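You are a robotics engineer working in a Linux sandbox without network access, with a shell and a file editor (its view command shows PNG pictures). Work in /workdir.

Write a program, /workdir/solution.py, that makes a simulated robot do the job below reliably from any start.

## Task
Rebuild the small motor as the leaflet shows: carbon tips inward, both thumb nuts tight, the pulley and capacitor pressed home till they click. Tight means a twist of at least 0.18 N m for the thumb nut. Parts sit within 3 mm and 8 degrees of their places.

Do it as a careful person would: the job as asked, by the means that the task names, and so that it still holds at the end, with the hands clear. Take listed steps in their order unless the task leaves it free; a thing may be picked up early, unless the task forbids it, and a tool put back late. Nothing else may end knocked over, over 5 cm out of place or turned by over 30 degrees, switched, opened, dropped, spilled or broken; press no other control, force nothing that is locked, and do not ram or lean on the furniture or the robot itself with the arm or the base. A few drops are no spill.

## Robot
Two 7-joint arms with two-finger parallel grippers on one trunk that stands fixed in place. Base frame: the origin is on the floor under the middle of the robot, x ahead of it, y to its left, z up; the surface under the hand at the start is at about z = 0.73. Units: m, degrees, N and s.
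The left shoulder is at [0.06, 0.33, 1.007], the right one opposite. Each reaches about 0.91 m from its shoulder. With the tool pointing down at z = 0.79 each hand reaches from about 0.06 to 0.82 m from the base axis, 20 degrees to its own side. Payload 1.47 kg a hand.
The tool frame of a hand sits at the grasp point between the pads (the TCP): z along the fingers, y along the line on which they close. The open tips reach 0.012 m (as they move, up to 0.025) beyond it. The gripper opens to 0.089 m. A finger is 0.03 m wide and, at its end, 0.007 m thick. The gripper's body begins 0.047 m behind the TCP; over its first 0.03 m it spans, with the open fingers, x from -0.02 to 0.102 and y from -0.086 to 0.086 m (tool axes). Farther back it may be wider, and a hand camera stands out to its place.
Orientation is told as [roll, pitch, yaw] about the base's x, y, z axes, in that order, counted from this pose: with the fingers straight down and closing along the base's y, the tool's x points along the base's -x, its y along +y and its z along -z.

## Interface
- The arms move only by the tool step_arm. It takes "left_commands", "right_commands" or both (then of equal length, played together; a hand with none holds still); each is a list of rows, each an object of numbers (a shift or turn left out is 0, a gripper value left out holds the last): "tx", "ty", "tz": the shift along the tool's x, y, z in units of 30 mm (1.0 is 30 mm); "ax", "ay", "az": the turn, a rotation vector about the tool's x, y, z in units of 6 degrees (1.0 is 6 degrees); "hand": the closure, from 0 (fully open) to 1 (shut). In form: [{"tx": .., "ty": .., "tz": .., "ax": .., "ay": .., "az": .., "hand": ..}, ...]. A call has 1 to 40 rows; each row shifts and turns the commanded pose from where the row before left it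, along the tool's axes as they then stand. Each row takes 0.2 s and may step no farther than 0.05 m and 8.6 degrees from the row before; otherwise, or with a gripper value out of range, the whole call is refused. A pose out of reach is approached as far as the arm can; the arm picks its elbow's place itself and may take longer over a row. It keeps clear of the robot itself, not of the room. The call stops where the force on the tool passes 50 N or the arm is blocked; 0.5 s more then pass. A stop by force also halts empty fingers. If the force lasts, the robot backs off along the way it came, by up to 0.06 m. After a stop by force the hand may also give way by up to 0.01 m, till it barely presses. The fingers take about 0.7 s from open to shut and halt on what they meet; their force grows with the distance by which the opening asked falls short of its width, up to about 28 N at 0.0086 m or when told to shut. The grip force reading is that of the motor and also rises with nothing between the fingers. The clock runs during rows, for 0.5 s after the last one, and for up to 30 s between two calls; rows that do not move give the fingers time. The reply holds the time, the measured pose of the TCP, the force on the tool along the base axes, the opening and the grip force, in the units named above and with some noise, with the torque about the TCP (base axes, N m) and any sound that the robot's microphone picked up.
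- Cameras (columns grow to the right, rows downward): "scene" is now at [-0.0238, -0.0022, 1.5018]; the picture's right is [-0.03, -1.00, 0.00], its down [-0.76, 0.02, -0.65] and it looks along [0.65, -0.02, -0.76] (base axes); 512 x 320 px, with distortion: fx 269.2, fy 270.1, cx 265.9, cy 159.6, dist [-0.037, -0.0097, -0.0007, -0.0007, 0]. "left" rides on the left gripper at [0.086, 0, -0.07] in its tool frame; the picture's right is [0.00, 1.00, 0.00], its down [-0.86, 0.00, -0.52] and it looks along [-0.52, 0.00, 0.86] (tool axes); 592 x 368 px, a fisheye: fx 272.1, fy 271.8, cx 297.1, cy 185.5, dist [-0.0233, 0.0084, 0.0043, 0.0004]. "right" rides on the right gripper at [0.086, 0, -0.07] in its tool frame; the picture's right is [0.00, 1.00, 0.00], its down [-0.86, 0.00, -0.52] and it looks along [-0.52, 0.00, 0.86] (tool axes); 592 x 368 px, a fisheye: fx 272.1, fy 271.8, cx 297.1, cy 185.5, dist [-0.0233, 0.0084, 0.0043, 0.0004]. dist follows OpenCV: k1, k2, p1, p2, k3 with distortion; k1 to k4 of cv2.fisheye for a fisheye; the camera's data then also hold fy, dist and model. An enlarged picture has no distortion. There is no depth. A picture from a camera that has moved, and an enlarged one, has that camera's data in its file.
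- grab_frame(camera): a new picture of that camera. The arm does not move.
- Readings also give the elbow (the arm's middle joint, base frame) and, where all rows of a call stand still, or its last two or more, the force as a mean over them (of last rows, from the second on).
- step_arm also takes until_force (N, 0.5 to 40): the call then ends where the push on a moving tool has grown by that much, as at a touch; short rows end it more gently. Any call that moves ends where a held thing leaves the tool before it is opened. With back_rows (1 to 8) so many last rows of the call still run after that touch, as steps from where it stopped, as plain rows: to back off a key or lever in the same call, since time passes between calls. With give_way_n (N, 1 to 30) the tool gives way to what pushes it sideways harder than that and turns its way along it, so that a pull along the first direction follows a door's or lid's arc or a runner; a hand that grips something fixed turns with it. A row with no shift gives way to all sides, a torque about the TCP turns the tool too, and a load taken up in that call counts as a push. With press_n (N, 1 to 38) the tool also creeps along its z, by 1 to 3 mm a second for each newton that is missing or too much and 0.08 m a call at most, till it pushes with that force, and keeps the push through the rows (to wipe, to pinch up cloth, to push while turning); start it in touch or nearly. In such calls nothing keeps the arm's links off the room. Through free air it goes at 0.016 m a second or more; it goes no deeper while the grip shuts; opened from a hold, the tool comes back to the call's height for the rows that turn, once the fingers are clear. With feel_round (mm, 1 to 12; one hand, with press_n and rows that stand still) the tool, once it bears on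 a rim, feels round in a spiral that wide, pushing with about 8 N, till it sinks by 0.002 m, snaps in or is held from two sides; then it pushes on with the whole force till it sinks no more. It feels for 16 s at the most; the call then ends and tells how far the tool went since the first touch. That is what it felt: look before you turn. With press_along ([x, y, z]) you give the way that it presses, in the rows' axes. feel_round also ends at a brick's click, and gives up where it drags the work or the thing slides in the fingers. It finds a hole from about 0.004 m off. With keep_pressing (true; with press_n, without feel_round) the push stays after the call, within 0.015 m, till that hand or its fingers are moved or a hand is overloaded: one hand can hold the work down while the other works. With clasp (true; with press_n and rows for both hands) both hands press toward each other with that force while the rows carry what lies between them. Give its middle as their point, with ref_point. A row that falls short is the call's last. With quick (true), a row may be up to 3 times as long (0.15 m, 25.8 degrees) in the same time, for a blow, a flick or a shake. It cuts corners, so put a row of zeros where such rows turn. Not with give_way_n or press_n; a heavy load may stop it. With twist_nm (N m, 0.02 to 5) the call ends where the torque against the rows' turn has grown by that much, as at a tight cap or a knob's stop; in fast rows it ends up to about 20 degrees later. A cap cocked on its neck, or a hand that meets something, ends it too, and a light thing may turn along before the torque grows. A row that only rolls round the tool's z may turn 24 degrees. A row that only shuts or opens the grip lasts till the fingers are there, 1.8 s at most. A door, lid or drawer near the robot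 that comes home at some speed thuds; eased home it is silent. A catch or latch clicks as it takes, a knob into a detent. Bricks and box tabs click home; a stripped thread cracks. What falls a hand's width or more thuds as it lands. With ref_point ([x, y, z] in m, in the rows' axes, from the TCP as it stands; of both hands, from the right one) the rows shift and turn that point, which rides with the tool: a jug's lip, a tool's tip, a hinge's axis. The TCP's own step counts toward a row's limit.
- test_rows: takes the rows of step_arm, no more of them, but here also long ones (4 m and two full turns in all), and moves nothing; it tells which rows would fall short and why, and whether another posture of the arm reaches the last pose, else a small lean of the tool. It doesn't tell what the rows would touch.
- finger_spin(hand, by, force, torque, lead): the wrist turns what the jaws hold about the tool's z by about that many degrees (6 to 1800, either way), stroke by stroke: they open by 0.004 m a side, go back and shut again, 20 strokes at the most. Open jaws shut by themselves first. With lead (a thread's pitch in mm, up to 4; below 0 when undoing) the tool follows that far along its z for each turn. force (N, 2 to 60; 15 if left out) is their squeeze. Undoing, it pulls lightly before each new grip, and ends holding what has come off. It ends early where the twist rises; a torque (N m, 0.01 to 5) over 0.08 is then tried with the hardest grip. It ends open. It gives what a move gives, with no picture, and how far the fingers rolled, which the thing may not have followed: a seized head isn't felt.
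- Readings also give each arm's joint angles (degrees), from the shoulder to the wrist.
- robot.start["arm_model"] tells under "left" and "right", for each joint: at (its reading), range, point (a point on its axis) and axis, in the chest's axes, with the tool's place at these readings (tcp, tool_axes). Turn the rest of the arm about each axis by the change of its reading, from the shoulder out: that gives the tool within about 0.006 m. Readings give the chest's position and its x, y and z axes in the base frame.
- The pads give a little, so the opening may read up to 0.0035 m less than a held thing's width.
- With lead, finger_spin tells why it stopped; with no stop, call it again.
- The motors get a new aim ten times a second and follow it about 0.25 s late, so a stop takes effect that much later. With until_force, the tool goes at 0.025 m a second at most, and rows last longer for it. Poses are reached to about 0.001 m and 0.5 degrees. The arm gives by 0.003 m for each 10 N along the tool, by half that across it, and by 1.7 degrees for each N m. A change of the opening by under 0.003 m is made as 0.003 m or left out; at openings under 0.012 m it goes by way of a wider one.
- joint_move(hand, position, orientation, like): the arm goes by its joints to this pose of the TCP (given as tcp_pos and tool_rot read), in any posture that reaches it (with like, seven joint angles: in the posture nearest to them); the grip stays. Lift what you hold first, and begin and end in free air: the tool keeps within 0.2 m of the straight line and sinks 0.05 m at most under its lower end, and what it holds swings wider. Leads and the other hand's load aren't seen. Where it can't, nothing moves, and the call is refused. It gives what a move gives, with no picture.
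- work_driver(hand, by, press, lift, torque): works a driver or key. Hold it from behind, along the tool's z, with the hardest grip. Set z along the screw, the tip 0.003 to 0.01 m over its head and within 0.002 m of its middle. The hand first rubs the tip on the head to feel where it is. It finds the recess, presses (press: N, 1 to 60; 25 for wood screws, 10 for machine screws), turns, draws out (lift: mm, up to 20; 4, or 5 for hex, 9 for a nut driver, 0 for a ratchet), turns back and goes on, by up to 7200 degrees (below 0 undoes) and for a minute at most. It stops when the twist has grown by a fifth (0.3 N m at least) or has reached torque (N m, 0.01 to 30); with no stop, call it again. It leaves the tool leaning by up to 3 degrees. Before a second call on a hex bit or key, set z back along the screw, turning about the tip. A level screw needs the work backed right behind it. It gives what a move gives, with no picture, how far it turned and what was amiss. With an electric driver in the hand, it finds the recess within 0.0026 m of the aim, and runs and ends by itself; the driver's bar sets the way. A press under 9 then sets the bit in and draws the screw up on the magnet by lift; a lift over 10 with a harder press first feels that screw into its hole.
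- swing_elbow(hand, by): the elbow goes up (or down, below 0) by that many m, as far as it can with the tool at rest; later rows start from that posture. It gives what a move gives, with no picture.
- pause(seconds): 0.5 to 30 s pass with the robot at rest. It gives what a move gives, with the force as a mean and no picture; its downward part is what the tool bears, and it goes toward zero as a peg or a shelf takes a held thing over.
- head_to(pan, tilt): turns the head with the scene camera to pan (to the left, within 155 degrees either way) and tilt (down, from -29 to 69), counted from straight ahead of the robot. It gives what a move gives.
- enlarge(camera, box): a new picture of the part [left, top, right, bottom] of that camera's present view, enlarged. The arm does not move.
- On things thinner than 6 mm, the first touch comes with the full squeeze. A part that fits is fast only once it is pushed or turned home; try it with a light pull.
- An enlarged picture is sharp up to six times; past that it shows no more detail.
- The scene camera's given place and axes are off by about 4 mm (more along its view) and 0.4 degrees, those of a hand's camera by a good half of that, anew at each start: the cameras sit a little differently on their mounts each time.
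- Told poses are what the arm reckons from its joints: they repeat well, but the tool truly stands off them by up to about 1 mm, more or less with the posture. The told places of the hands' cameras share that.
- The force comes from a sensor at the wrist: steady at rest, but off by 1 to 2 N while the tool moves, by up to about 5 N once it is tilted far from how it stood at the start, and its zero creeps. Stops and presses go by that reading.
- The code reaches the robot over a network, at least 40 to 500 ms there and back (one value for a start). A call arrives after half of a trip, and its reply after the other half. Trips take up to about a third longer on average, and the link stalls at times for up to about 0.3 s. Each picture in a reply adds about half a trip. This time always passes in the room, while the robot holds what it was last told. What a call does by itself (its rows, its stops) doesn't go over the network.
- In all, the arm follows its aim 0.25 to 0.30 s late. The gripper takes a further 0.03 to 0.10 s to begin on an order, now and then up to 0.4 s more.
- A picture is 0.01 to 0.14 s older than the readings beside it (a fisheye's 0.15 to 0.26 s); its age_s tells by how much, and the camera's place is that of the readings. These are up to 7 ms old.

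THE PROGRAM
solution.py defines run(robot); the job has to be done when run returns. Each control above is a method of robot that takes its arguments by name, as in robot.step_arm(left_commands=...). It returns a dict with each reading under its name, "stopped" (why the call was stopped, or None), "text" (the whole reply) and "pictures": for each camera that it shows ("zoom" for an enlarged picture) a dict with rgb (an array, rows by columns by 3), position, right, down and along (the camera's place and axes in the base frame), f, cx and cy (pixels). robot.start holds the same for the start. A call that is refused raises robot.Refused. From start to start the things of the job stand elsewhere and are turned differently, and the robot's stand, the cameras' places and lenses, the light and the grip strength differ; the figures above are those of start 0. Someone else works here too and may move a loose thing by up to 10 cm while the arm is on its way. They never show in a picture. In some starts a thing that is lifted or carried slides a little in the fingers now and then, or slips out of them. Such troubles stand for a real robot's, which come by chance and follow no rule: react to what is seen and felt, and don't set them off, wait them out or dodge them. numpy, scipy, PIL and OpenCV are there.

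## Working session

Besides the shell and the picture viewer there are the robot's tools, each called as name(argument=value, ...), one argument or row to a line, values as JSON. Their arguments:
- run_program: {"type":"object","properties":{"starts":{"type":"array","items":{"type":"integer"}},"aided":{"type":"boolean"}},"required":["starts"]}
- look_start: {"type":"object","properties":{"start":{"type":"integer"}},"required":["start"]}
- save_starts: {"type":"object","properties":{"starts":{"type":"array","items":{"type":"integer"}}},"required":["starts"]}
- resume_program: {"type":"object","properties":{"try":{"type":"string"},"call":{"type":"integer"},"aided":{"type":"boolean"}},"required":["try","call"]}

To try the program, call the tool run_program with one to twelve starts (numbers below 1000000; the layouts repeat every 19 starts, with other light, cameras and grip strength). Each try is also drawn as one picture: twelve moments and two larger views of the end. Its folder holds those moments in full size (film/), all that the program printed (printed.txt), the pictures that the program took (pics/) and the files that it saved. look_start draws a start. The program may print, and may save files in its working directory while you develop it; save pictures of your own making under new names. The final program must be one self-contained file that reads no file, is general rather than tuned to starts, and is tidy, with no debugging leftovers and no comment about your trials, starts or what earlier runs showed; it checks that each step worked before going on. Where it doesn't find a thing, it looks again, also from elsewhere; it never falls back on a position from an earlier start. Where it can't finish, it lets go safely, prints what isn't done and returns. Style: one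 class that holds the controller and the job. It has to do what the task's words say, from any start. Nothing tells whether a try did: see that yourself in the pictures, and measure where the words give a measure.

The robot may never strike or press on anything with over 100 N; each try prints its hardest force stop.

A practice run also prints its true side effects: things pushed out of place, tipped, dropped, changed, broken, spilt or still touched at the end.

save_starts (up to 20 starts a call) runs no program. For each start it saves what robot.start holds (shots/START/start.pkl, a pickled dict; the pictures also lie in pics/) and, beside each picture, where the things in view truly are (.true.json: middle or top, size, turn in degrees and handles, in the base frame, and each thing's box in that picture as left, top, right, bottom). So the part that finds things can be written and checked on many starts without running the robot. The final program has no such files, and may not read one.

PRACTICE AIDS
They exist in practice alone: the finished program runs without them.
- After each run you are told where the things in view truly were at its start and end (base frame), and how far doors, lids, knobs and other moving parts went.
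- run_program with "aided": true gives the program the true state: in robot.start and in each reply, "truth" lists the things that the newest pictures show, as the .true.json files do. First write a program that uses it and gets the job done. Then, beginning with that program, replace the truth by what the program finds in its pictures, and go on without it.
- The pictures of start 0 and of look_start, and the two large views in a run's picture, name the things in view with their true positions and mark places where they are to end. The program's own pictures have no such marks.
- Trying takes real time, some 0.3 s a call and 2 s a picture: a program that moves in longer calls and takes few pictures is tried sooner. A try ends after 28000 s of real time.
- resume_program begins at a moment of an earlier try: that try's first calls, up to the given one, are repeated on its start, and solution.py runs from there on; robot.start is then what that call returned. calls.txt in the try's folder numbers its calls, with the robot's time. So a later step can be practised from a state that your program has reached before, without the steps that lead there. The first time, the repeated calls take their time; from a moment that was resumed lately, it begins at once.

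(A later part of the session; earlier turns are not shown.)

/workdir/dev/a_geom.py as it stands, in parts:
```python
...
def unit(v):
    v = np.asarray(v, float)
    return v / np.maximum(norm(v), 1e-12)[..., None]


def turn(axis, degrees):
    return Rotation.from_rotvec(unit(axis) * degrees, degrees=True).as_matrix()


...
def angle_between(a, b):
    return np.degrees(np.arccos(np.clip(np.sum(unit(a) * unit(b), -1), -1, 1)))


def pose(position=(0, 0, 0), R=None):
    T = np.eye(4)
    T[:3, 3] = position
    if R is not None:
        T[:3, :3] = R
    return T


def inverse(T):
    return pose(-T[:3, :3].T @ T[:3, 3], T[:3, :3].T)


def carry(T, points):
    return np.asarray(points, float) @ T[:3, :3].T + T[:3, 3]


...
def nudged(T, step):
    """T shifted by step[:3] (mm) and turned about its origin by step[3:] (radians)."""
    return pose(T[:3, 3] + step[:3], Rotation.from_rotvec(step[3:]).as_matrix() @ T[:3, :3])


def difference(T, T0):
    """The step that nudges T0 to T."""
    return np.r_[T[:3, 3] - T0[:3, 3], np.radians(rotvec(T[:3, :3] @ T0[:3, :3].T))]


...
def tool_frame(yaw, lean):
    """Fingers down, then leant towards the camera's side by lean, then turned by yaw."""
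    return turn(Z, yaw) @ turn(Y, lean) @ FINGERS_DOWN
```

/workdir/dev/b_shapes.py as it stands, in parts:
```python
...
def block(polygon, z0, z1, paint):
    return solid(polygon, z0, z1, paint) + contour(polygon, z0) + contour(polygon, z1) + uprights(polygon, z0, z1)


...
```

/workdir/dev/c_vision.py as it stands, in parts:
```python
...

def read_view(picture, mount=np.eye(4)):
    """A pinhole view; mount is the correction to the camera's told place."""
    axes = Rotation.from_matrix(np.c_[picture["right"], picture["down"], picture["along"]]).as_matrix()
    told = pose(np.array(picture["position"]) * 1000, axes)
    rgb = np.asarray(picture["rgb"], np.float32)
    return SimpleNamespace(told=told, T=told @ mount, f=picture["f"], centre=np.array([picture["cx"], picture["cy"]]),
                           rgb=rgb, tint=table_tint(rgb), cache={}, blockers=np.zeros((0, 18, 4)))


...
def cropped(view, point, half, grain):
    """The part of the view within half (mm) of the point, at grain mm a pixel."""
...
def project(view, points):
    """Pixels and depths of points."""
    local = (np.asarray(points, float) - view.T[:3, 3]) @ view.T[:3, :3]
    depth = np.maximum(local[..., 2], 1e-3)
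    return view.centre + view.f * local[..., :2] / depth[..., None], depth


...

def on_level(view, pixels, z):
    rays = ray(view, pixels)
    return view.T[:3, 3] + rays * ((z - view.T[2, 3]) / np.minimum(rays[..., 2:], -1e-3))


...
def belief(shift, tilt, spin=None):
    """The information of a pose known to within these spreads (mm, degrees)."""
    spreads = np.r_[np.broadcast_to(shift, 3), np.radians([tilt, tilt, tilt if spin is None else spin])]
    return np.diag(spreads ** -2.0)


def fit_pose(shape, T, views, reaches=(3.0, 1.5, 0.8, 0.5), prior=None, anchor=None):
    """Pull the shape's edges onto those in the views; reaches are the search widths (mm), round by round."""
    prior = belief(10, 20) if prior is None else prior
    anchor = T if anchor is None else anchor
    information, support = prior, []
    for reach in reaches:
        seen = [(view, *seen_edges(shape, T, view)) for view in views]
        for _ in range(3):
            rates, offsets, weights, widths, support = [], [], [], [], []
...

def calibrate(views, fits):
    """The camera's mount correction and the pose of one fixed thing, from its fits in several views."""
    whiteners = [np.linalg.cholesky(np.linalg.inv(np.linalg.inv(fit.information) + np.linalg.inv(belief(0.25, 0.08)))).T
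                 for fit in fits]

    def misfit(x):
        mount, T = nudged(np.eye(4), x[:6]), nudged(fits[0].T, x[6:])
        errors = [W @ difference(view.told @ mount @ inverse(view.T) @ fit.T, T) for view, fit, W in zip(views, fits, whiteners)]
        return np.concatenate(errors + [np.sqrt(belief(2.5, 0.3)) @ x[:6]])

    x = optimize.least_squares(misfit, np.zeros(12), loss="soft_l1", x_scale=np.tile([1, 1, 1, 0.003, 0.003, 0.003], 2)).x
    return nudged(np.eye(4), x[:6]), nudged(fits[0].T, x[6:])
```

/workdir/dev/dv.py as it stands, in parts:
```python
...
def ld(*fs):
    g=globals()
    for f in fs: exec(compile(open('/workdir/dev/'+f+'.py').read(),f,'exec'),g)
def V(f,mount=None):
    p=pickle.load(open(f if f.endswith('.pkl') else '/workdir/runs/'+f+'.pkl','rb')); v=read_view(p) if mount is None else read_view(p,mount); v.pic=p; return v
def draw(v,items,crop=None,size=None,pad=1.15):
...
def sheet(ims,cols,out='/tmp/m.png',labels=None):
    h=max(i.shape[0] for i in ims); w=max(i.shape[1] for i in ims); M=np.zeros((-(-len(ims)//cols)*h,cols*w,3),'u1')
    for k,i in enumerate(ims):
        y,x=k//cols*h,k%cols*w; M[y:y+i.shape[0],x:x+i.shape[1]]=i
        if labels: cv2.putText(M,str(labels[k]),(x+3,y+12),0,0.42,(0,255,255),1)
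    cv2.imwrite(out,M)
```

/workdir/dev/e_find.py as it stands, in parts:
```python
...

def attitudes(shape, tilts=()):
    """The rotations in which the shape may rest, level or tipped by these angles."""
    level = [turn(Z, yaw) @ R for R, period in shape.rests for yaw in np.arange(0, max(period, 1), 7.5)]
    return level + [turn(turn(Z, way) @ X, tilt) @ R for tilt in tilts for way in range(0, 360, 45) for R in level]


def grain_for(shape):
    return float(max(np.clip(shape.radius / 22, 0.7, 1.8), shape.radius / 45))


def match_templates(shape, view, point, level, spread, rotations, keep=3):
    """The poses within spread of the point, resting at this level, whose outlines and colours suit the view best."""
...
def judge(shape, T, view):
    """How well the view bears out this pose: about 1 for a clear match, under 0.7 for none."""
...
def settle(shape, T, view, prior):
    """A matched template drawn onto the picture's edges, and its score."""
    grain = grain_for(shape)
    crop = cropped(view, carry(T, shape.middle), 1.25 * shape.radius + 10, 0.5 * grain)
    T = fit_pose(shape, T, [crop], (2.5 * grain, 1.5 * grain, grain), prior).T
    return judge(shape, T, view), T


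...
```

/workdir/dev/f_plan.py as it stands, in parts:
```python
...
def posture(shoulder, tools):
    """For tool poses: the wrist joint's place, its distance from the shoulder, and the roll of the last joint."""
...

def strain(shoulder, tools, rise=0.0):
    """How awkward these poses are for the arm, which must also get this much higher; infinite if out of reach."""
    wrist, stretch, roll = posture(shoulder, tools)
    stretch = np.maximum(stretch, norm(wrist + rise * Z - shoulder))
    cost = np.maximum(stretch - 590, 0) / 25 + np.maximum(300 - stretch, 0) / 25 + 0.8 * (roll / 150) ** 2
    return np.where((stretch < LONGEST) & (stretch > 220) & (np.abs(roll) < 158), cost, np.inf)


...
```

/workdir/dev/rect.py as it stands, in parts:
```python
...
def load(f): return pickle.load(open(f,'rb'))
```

```bash
cd /workdir/dev; python3 - <<'E'
s=open('c_vision.py').read()
i=s.index('def calibrate(')
s=s[:i]+'''def calibrate(sightings, priors):
    """A camera's mount correction and the poses of fixed things, from sightings (name, view, fit) and priors (pose, information)."""
    names = list(priors)
    whiteners = [np.linalg.cholesky(np.linalg.inv(np.linalg.inv(fit.information) + np.linalg.inv(belief(0.25, 0.08)))).T
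                 for _, _, fit in sightings]

    def unpack(x):
        return nudged(np.eye(4), x[0]), {name: nudged(priors[name][0], step) for name, step in zip(names, x[1:])}

    def misfit(x):
        x = x.reshape(-1, 6)
        mount, poses = unpack(x)
        errors = [W @ difference(view.told @ mount @ inverse(view.T) @ fit.T, poses[name])
                  for (name, view, fit), W in zip(sightings, whiteners)]
        errors += [np.sqrt(priors[name][1]) @ step for name, step in zip(names, x[1:])]
        return np.concatenate(errors + [np.sqrt(belief(3.5, 0.35)) @ x[0]])

    scale = np.tile([1, 1, 1, 0.003, 0.003, 0.003], len(names) + 1)
    return unpack(optimize.least_squares(misfit, 0 * scale, loss="soft_l1", x_scale=scale).x.reshape(-1, 6))
'''
s=s.replace('''def fit_pose(''','''def belief_about(frame, T, shift, turns):
    """The information of the pose T, given spreads along and about the axes of another frame, at that frame's origin."""
    back = frame[:3, :3].T
    rates = np.block([[back, back @ np.cross(np.eye(3), T[:3, 3] - frame[:3, 3])], [np.zeros((3, 3)), back]])
    return rates.T @ np.diag(np.r_[shift, np.radians(turns)] ** -2.0) @ rates


def fit_pose(''')
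s=s.replace('''def on_level(''','''def raw_pixel(lens, T, point):
    """Where the point shows in the unenlarged picture of a camera at T."""
    local = carry(inverse(T), point)
    angle = np.radians(angle_between(local, Z))
    spread = angle if "fish" in lens.get("model", "") else np.tan(min(angle, 1.2))
    return np.array([lens["cx"], lens["cy"]]) + lens["f"] * spread * (1 + lens["dist"][0] * spread ** 2) * unit(local[:2])


def on_level(''')
s=s.replace('''def read_view(picture, mount=np.eye(4)):
    """A pinhole view; mount is the correction to the camera's told place."""
    axes = Rotation.from_matrix(np.c_[picture["right"], picture["down"], picture["along"]]).as_matrix()
    told = pose(np.array(picture["position"]) * 1000, axes)
    rgb = np.asarray(picture["rgb"], np.float32)
''','''def told_pose(picture):
    axes = Rotation.from_matrix(np.c_[picture["right"], picture["down"], picture["along"]]).as_matrix()
    return pose(np.array(picture["position"]) * 1000, axes)


def read_view(picture, mount=np.eye(4)):
    """A pinhole view; mount is the correction to the camera's told place."""
    told, rgb = told_pose(picture), np.asarray(picture["rgb"], np.float32)
''')
open('c_vision.py','w').write(s)
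s=open('e_find.py').read()
i=s.index('def attitudes('); j=s.index('def grain_for')
s=s[:i]+'''def attitudes(shape):
    """The rotations in which the shape may rest on a level top."""
    return [turn(Z, yaw) @ R for R, period in shape.rests for yaw in np.arange(0, max(period, 1), 7.5)]


def tipped(R, yaws=(-12, 0, 12)):
    """R and the rotations near it in which a part leans on an edge, a peg or another part."""
    return [R] + [turn(turn(Z, way) @ X, tilt) @ turn(Z, yaw) @ R for tilt in (13, 28) for way in range(0, 360, 45) for yaw in yaws]


'''+s[j:]
s+='''

def sharp_fit(shape, T, views, prior, anchor=None, reaches=(2.0, 1.2, 0.7, 0.45)):
    """A pose fitted to close views, with a score that counts colours and edges alike."""
    middle = carry(T, shape.middle)
    crops = [cropped(view, middle, 1.25 * shape.radius + 8, max(shape.radius / 170, project(view, middle)[1] / view.f)) for view in views]
    fit = fit_pose(shape, T, crops, reaches, prior, anchor)
    fit.score = 0.6 * judge(shape, fit.T, views[-1]) + 0.6 * fit.supports[-1]
    return fit


def locate(shape, view, point, level, spread, rotations):
    """The best fit of the shape within spread of the point in a close view, starting from these rotations; or None."""
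    starts = match_templates(shape, view, point, level, spread, rotations, 4)
    for T in list(starts):
        turned = any(period for R, period in shape.rests if angle_between(R[2], T[2, :3]) < 45)
        starts += match_templates(shape, view, carry(T, shape.middle), level, 5, tipped(T[:3, :3], (-12, 0, 12) if turned else (0,)), 2)
    settled = sorted((settle(shape, T, view, belief(6, 12)) for T in starts), key=lambda entry: -entry[0])
    return max((sharp_fit(shape, T, [view], belief(6, 12)) for _, T in settled[:4]), key=lambda fit: fit.score, default=None)
'''
open('e_find.py','w').write(s)
s=open('f_plan.py').read()
s=s.replace('''def strain(''','''def tool_at(shoulder, position, along, roll):
    """The tool pose with this place, direction of the fingers and roll of the last joint."""
    outward = unit((position - 247 * along - shoulder) * (1, 1, 0))
    x = turn(along, -roll) @ unit(np.cross(np.cross(outward, Z), along))
    return pose(position, np.c_[x, np.cross(along, x), along])


def strain(''')
open('f_plan.py','w').write(s)
E
cat > /tmp/t.py <<'E'
exec(open('/workdir/dev/dv.py').read()); ld('a_geom','b_shapes','c_vision','d_parts','e_find','f_plan','tru')
S=np.array([60,330,1007.])
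T=tool_at(S,np.array([500,100,800.]),unit([0.3,0.2,-1]),-70); print(posture(S,T)[2])
print(posture(S,pose((400,420,1049),tool_frame(0,0)))[2], posture(S,pose((440,141,1021),tool_frame(0,0)))[2])
st=pickle.load(open('/workdir/shots/0/start.pkl','rb')); print({k:v for k,v in st['pictures']['left'].items() if k!='rgb'}); print({k:v for k,v in st['pictures']['scene'].items() if k!='rgb'})
print(inverse(pose(np.array(st['left_tcp_pos'])*1000,tool_frame(0,0)))@told_pose(st['pictures']['left']))
fr=pose((10,20,130),turn((1,2,3),40)); T=pose((1,2,3)); d=np.array([0.1,0.2,0.3,0.001,0.002,-0.003]); I=belief_about(fr,T,(1,2,3),(1e3,1e3,1e3))
g=fr[:3,:3].T@(carry(nudged(T,d)@inverse(T),fr[:3,3])-fr[:3,3]); print(d@I@d,np.sum((g/(1,2,3))**2))
M0=pickle.load(open('/workdir/dev/M0.pkl','rb')); ims=[];lab=[]
for k,f,p in (('holder','005_start0/hold_top',(617,294,747)),('holder','009_start0/hold3',(617,294,747)),('bracket','005_start0/brk_top',(563,-304,753)),('bracket','009_start0/brk0',(563,-304,753)),('bearing','005_start0/bear_top',(518,108,734)),('sleeve','005_start0/slv_top',None),('sleeve','005_start0/slv_o',None),('pulley','009_start0/pul0',(455,-432,745)),('pulley','005_start0/pul_top',(455,-432,745)),('capacitor','005_start0/hold_o2',(728,172,751)),('washer','005_start0/wash_top',(529,-241,748)),('rotor','005_start0/rot_o',(739,-289,800)),('nut','005_start0/nut_top',(469,-231,747)),('fan','005_start0/fan_top',(664,-344,748)),('stator','005_start0/stat_top',(721,290,762)),('plate','005_start0/plate_top',(540,320,751))):
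    v=V(f,M0) ; v=V(f) if v.pic.get('hand')=='right' else v
    p=on_level(v,[296,296],745) if p is None else np.array(p,float); t0=time.time()
    r=locate(SHAPES[k],v,p+(5,-4,0),739 if k not in('pulley','rotor') else 730,20,attitudes(SHAPES[k])); print(k,carry(r.T,SHAPES[k].middle).round(1),r.T[:3,2].round(2),round(r.score,2),round(r.support,2),round(time.time()-t0,1))
    ims.append(draw(v,[(SHAPES[k],r.T)],0,250))
sheet(ims,6)
E
python3 /tmp/t.py
```

```text
-70.00000000000001
165.17352002964432 -153.55569844291637
{'position': array([0.3557, 0.1416, 1.0913]), 'right': array([ 0.0016,  1.    , -0.0014]), 'down': array([ 8.560e-01, -7.000e-04,  5.169e-01]), 'along': array([ 0.5169, -0.002 , -0.856 ]), 'f': 272.1, 'cx': 297.1, 'cy': 185.5, 'fy': 271.8, 'dist': array([-0.0233,  0.0084,  0.0043,  0.0004]), 'model': 'fisheye', 'age_s': 0.19}
{'position': array([-0.0238, -0.0022,  1.5018]), 'right': array([-0.0295, -0.9996,  0.    ]), 'down': array([-0.7611,  0.0225, -0.6483]), 'along': array([ 0.648 , -0.0192, -0.7614]), 'f': 269.2, 'cx': 265.9, 'cy': 159.6, 'fy': 270.1, 'dist': array([-0.037 , -0.0097, -0.0007, -0.0007,  0.    ]), 'model': 'radial', 'age_s': 0.03}
[[-1.61656002e-03 -8.56033025e-01 -5.16918607e-01  8.51000000e+01]
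 [ 9.99997748e-01 -6.72994365e-04 -2.01279460e-03  4.00000000e-01]
 [ 1.37513534e-03 -5.16920697e-01  8.56032185e-01 -7.00000000e+01]
 [ 0.00000000e+00  0.00000000e+00  0.00000000e+00  1.00000000e+00]]
0.08806397637814414 0.0878739792407548
holder [618.8 294.  739.6] [-0.09 -0.05  1.  ] 1.22 0.93 1.4
holder [617.7 293.5 744.6] [-0.01 -0.04 -1.  ] 1.21 0.97 1.1
bracket [ 561.7 -304.   748.1] [ 0.36 -0.03 -0.93] 1.18 0.79 0.7
bracket [ 563.  -302.4  746.7] [ 0.36 -0.01 -0.93] 1.2 0.83 0.7
bearing [518.7 109.2 731. ] [-0.05 -0.1   0.99] 1.44 0.99 0.2
sleeve [468.6 278.1 753.5] [0.04 0.03 1.  ] 1.12 0.96 0.5
sleeve [469.7 278.5 752.7] [-0.01  0.    1.  ] 1.05 0.88 0.6
pulley [ 455.6 -435.3  740. ] [-0.04  1.   -0.01] 1.18 0.79 0.9
pulley [ 452.8 -432.1  737.8] [ 0.03 -1.    0.07] 1.02 0.82 0.7
capacitor [729.  171.8 752.7] [ 0.43  0.89 -0.13] 0.92 0.48 0.8
washer [ 526.3 -241.6  744.3] [0.01 0.   1.  ] 1.3 1.0 0.2
rotor [ 737.5 -289.3  798.5] [ 0.01 -0.    1.  ] 1.05 0.8 0.9
nut [ 466.5 -231.   744. ] [-0.08  0.01  1.  ] 1.25 0.98 0.7
fan [ 661.5 -343.6  747.5] [-0.01 -0.01  1.  ] 1.24 0.94 1.4
stator [721.8 289.4 760.7] [-0.    0.01  1.  ] 1.09 0.84 1.0
plate [540.1 320.4 750.6] [-0.  0.  1.] 0.99 0.86 1.1
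```

```bash
cd /workdir; wc -l dev/*.py
```

```text
   77 dev/a_geom.py
  166 dev/b_shapes.py
  199 dev/c_vision.py
  155 dev/d_parts.py
   31 dev/dims.py
   24 dev/dv.py
  213 dev/e_find.py
  227 dev/f_plan.py
   58 dev/lib0.py
   54 dev/models_p.py
   12 dev/mont.py
   21 dev/rect.py
   13 dev/tr.py
   15 dev/tru.py
 1265 total
```

```bash
cd /workdir/dev; cat dv.py a_geom.py b_shapes.py
```

```text
import pickle,sys,inspect,time,glob,os,json
def ld(*fs):
    g=globals()
    for f in fs: exec(compile(open('/workdir/dev/'+f+'.py').read(),f,'exec'),g)
def V(f,mount=None):
    p=pickle.load(open(f if f.endswith('.pkl') else '/workdir/runs/'+f+'.pkl','rb')); v=read_view(p) if mount is None else read_view(p,mount); v.pic=p; return v
def draw(v,items,crop=None,size=None,pad=1.15):
    im=(255*(v.rgb/255)**0.8).astype('u1')[:,:,::-1].copy()
    k=1.0;o=np.zeros(2)
    if crop is not None:
        sh,T=items[crop][:2]; c,d=project(v,carry(T,sh.middle)); r=sh.radius*pad*v.f/d
        size=size or 400; k=size/(2*r); o=c-r
        im=cv2.warpAffine(im,np.array([[k,0,-k*o[0]],[0,k,-k*o[1]]]),(size,size),flags=cv2.INTER_CUBIC)
    for it in items:
        sh,T=it[:2]
        p,t,s=seen_edges(sh,T,v); uv=(project(v,carry(T,p[s]))[0]-o)*k
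        for a in uv: cv2.circle(im,(int(a[0]*16),int(a[1]*16)),int(16*(1 if crop is not None else 0.5)),it[2] if len(it)>2 else (255,0,255),-1,cv2.LINE_AA,4)
    return im
def sheet(ims,cols,out='/tmp/m.png',labels=None):
    h=max(i.shape[0] for i in ims); w=max(i.shape[1] for i in ims); M=np.zeros((-(-len(ims)//cols)*h,cols*w,3),'u1')
    for k,i in enumerate(ims):
        y,x=k//cols*h,k%cols*w; M[y:y+i.shape[0],x:x+i.shape[1]]=i
        if labels: cv2.putText(M,str(labels[k]),(x+3,y+12),0,0.42,(0,255,255),1)
    cv2.imwrite(out,M)
import functools
import itertools
from types import SimpleNamespace

import cv2
import numpy as np
from scipy import ndimage, optimize
from scipy.spatial.transform import Rotation

X, Y, Z = np.eye(3)
FINGERS_DOWN = np.diag([-1.0, 1.0, -1.0])


# ---------------------------------------------------------------- geometry

def norm(v):
    return np.linalg.norm(v, axis=-1)


def unit(v):
    v = np.asarray(v, float)
    return v / np.maximum(norm(v), 1e-12)[..., None]


def turn(axis, degrees):
    return Rotation.from_rotvec(unit(axis) * degrees, degrees=True).as_matrix()


def rotvec(R):
    return Rotation.from_matrix(R).as_rotvec(degrees=True)


def angle_between(a, b):
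    return np.degrees(np.arccos(np.clip(np.sum(unit(a) * unit(b), -1), -1, 1)))


def pose(position=(0, 0, 0), R=None):
    T = np.eye(4)
    T[:3, 3] = position
    if R is not None:
        T[:3, :3] = R
    return T


def inverse(T):
    return pose(-T[:3, :3].T @ T[:3, 3], T[:3, :3].T)


def carry(T, points):
    return np.asarray(points, float) @ T[:3, :3].T + T[:3, 3]


def shifted(T, by):
    return pose(T[:3, 3] + by, T[:3, :3])


def nudged(T, step):
    """T shifted by step[:3] (mm) and turned about its origin by step[3:] (radians)."""
    return pose(T[:3, 3] + step[:3], Rotation.from_rotvec(step[3:]).as_matrix() @ T[:3, :3])


def difference(T, T0):
    """The step that nudges T0 to T."""
    return np.r_[T[:3, 3] - T0[:3, 3], np.radians(rotvec(T[:3, :3] @ T0[:3, :3].T))]


def aligning(a, b):
    """The least rotation that takes direction a to direction b."""
    axis = np.cross(unit(a), unit(b))
    if norm(axis) < 1e-9:
        axis = np.cross(a, X if abs(a[0]) < 0.9 else Y)
    return turn(axis, angle_between(a, b))


def tool_frame(yaw, lean):
    """Fingers down, then leant towards the camera's side by lean, then turned by yaw."""
    return turn(Z, yaw) @ turn(Y, lean) @ FINGERS_DOWN
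# ---------------------------------------------------------------- shapes
# A shape is a list of features: convex solids, edges that show in pictures, and painted surface points.

# Each paint's mean and spread of log(red / green), log(blue / green) and log brightness, counted from the table's.
COLOURS = {
    "green": ((0.00, 0.00, -0.20), (0.06, 0.06, 0.50)), "wood": ((0.35, -0.16, 0.25), (0.05, 0.055, 0.45)),
    "paper": ((0.22, 0.00, 0.70), (0.07, 0.10, 0.35)),
    "black": ((0.22, 0.02, -0.95), (0.11, 0.11, 0.35)), "grey": ((0.21, 0.06, 0.25), (0.05, 0.06, 0.35)),
    "steel": ((0.22, 0.03, 0.25), (0.07, 0.08, 0.50)), "brass": ((0.47, -0.78, -0.05), (0.12, 0.26, 0.55)),
    "copper": ((0.85, -0.47, -0.20), (0.17, 0.20, 0.55)), "red": ((0.80, 0.00, 0.00), (0.17, 0.08, 0.45)),
    "brown": ((0.58, -0.12, -0.15), (0.07, 0.08, 0.45)), "blue": ((-0.20, 0.65, 0.00), (0.22, 0.24, 0.60)),
    "cream": ((0.235, -0.07, 0.35), (0.035, 0.05, 0.35)), "iron": ((0.26, -0.03, -0.25), (0.07, 0.08, 0.35)),
}
PAINTS = list(COLOURS)


def circle_points(r, at=(0, 0), n=16, start=0.0, end=360.0):
    a = np.radians(start + (end - start) * (np.arange(n) + 0.5) / n)
    return np.c_[np.cos(a), np.sin(a)] * r + at


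def rectangle(x0, x1, y0, y1):
    return np.array([[x0, y0], [x1, y0], [x1, y1], [x0, y1]], float)


def quartered(corners):
    """The outline of which these corners are the first quadrant."""
    q = np.array(corners, float)
    return np.vstack([q, q[::-1] * [-1, 1], -q, q[::-1] * [1, -1]])


def at_height(points, z):
    return np.c_[points, np.full(len(points), float(z))]


def line(p, q):
    p, q = np.array(p, float), np.array(q, float)
    n = int(np.clip(norm(q - p) / 1.7 + 0.37, 2, 16))
    return [("edge", p + (q - p) * ((np.arange(n) + 0.7) / (n + 0.4))[:, None], np.tile(unit(q - p), (n, 1)))]


def rim(r, z, at=(0, 0), start=0.0, end=360.0):
    n = int(np.clip(r * 3.7, 14, 56) * (end - start) / 360 + 1.37)
    ring = circle_points(1.0, n=n, start=start, end=end)
    return [("edge", at_height(ring * r + at, z), at_height(ring[:, ::-1] * [-1, 1], 0))]


def contour(polygon, z):
    return sum((line([*p, z], [*q, z]) for p, q in zip(polygon, np.roll(polygon, -1, 0))), [])


def uprights(corners, z0, z1):
    return sum((line([*p, z0], [*p, z1]) for p in corners), [])


def flanks(r, z0, z1, at=(0, 0)):
    """The two outlines of a cylinder, which depend on where it is seen from."""
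    return [("flank", np.array([*at, r, z0, z1], float))]


def solid(polygon, z0, z1, paint=None, lid=None):
    return [("solid", np.array(polygon, float), z0, z1, paint, lid or paint)]


def patch(points, z, paint, normal=1):
    return [("patch", at_height(points, z), np.tile(Z * normal, (len(points), 1)), paint)]


def block(polygon, z0, z1, paint):
    return solid(polygon, z0, z1, paint) + contour(polygon, z0) + contour(polygon, z1) + uprights(polygon, z0, z1)


def cylinder(r, z0, z1, paint, at=(0, 0), lid=None):
    body = solid(circle_points(r, at, 16 if r > 8 else 8), z0, z1, paint, lid)
    return body + rim(r, z0, at) + rim(r, z1, at) + flanks(r, z0, z1, at)


def prism_planes(polygon, z0, z1):
    """Outward normals and offsets of a convex prism, repeated up to 18 planes."""
    middle = polygon.mean(0)
    side = np.roll(polygon, -1, 0) - polygon
    normals = unit(side[:, ::-1] * [1, -1])
    normals *= np.sign(np.sum(normals * (polygon - middle), 1))[:, None]
    planes = np.vstack([np.c_[normals, np.zeros(len(side)), np.sum(normals * polygon, 1)], [0, 0, 1, z1], [0, 0, -1, -z0]])
    return planes[np.arange(18) % len(planes)]


def prism_skin(polygon, z0, z1, step):
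    """Points on a convex prism, their normals, and whether they lie on its upper face."""
    planes = prism_planes(polygon, z0, z1)
    points, normals = [], []
    heights = np.linspace(z0, z1, int((z1 - z0) / step + 0.99) + 1)
    for p, q, plane in zip(polygon, np.roll(polygon, -1, 0), planes):
        n = int(norm(q - p) / step + 0.99)
        for z in heights:
            points.append(at_height(p + (q - p) * (np.arange(n) / n)[:, None], z))
            normals.append(np.tile(plane[:3], (n, 1)))
    low, high = polygon.min(0), polygon.max(0)
    grid = np.array(list(itertools.product(*(np.arange(a + step / 2, b, step) for a, b in zip(low, high))))).reshape(-1, 2)
    grid = grid[(grid @ planes[:len(polygon), :2].T - planes[:len(polygon), 3]).max(1) < -0.5]
    for z, sign in ((z0, -1), (z1, 1)):
        points.append(at_height(grid, z))
        normals.append(np.tile(Z * sign, (len(grid), 1)))
    return np.vstack(points), np.vstack(normals)


def depth_in(planes, points):
    """How deep each point lies in each solid; below zero it is outside by at least that much."""
    return -(points @ planes[..., :3].reshape(-1, 3).T - planes[..., 3].ravel()).reshape(len(points), -1, 18).max(2)


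def planes_at(T, planes):
    normals = planes[..., :3] @ T[:3, :3].T
    return np.concatenate([normals, (planes[..., 3] + normals @ T[:3, 3])[..., None]], -1)


def hidden(points, eye, planes, slack=0.2):
    """Whether the line from each point to the eye passes through one of the solids."""
    if not len(planes) or not len(points):
        return np.zeros(len(points), bool)
    flat = planes.reshape(-1, 4).astype(np.float32)
    start = points.astype(np.float32) @ flat[:, :3].T - flat[:, 3] + slack
    rate = eye.astype(np.float32) @ flat[:, :3].T - flat[:, 3] + slack - start
    rate[np.abs(rate) < 1e-6] = 1e-6
    crossing = -start / rate
    shape = (len(points), len(planes), 18)
    enters = np.where(rate < 0, crossing, 0).reshape(shape).max(2)
    leaves = np.where(rate > 0, crossing, 1).reshape(shape).min(2)
    return (enters < leaves).any(1)


def build(features, step=3.0, mark=None, rests=()):
    of = lambda kind: [f[1:] for f in features if f[0] == kind]
    planes = np.array([prism_planes(*s[:3]) for s in of("solid")])
    skin, painted = [], [(p, n, np.full(len(p), PAINTS.index(paint))) for p, n, paint in of("patch")]
    for polygon, z0, z1, paint, lid in of("solid"):
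        points, normals = prism_skin(polygon, z0, z1, step)
        outside = depth_in(planes, points + 0.3 * normals).max(1) < 0
        skin.append(points[outside])
        upper = normals[:, 2] > 0.5
        inner = (normals[:, 2] != 0) | ((points[:, 2] > z0) & (points[:, 2] < z1))
        for mask, colour in ((~upper, paint), (upper, lid)):
            if colour in PAINTS:
                keep = mask & outside & inner
                painted.append((points[keep], normals[keep], np.full(keep.sum(), PAINTS.index(colour))))
    skin = np.vstack(skin)
    middle = (skin.min(0) + skin.max(0)) / 2
    stack = lambda rows, k, width: np.concatenate([r[k] for r in rows]) if rows else np.zeros((0, width))
    return SimpleNamespace(
        planes=planes, corners=[np.vstack([at_height(s[0], s[1]), at_height(s[0], s[2])]) for s in of("solid")], skin=skin, middle=middle, radius=norm(skin - middle).max(),
        edges=stack(of("edge"), 0, 3), tangents=stack(of("edge"), 1, 3), flanks=[f[0] for f in of("flank")],
        spots=stack(painted, 0, 3), spot_normals=stack(painted, 1, 3), paints=stack(painted, 2, 0), mark=mark, rests=rests)


def outline(shape, eye):
    """Edge points and their tangents, with the cylinders' flanks as they show from the eye (shape's frame)."""
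    points, tangents = [shape.edges], [shape.tangents]
    for x, y, r, z0, z1 in shape.flanks:
        towards = eye[:2] - (x, y)
        spread = np.arccos(min(r / max(norm(towards), 1e-6), 1.0))
        for a in np.arctan2(towards[1], towards[0]) + np.array([-spread, spread]):
            foot = x + r * np.cos(a), y + r * np.sin(a)
            _, along, direction = line([*foot, z0], [*foot, z1])[0]
            points.append(along)
            tangents.append(direction)
    return np.vstack(points), np.vstack(tangents)
```

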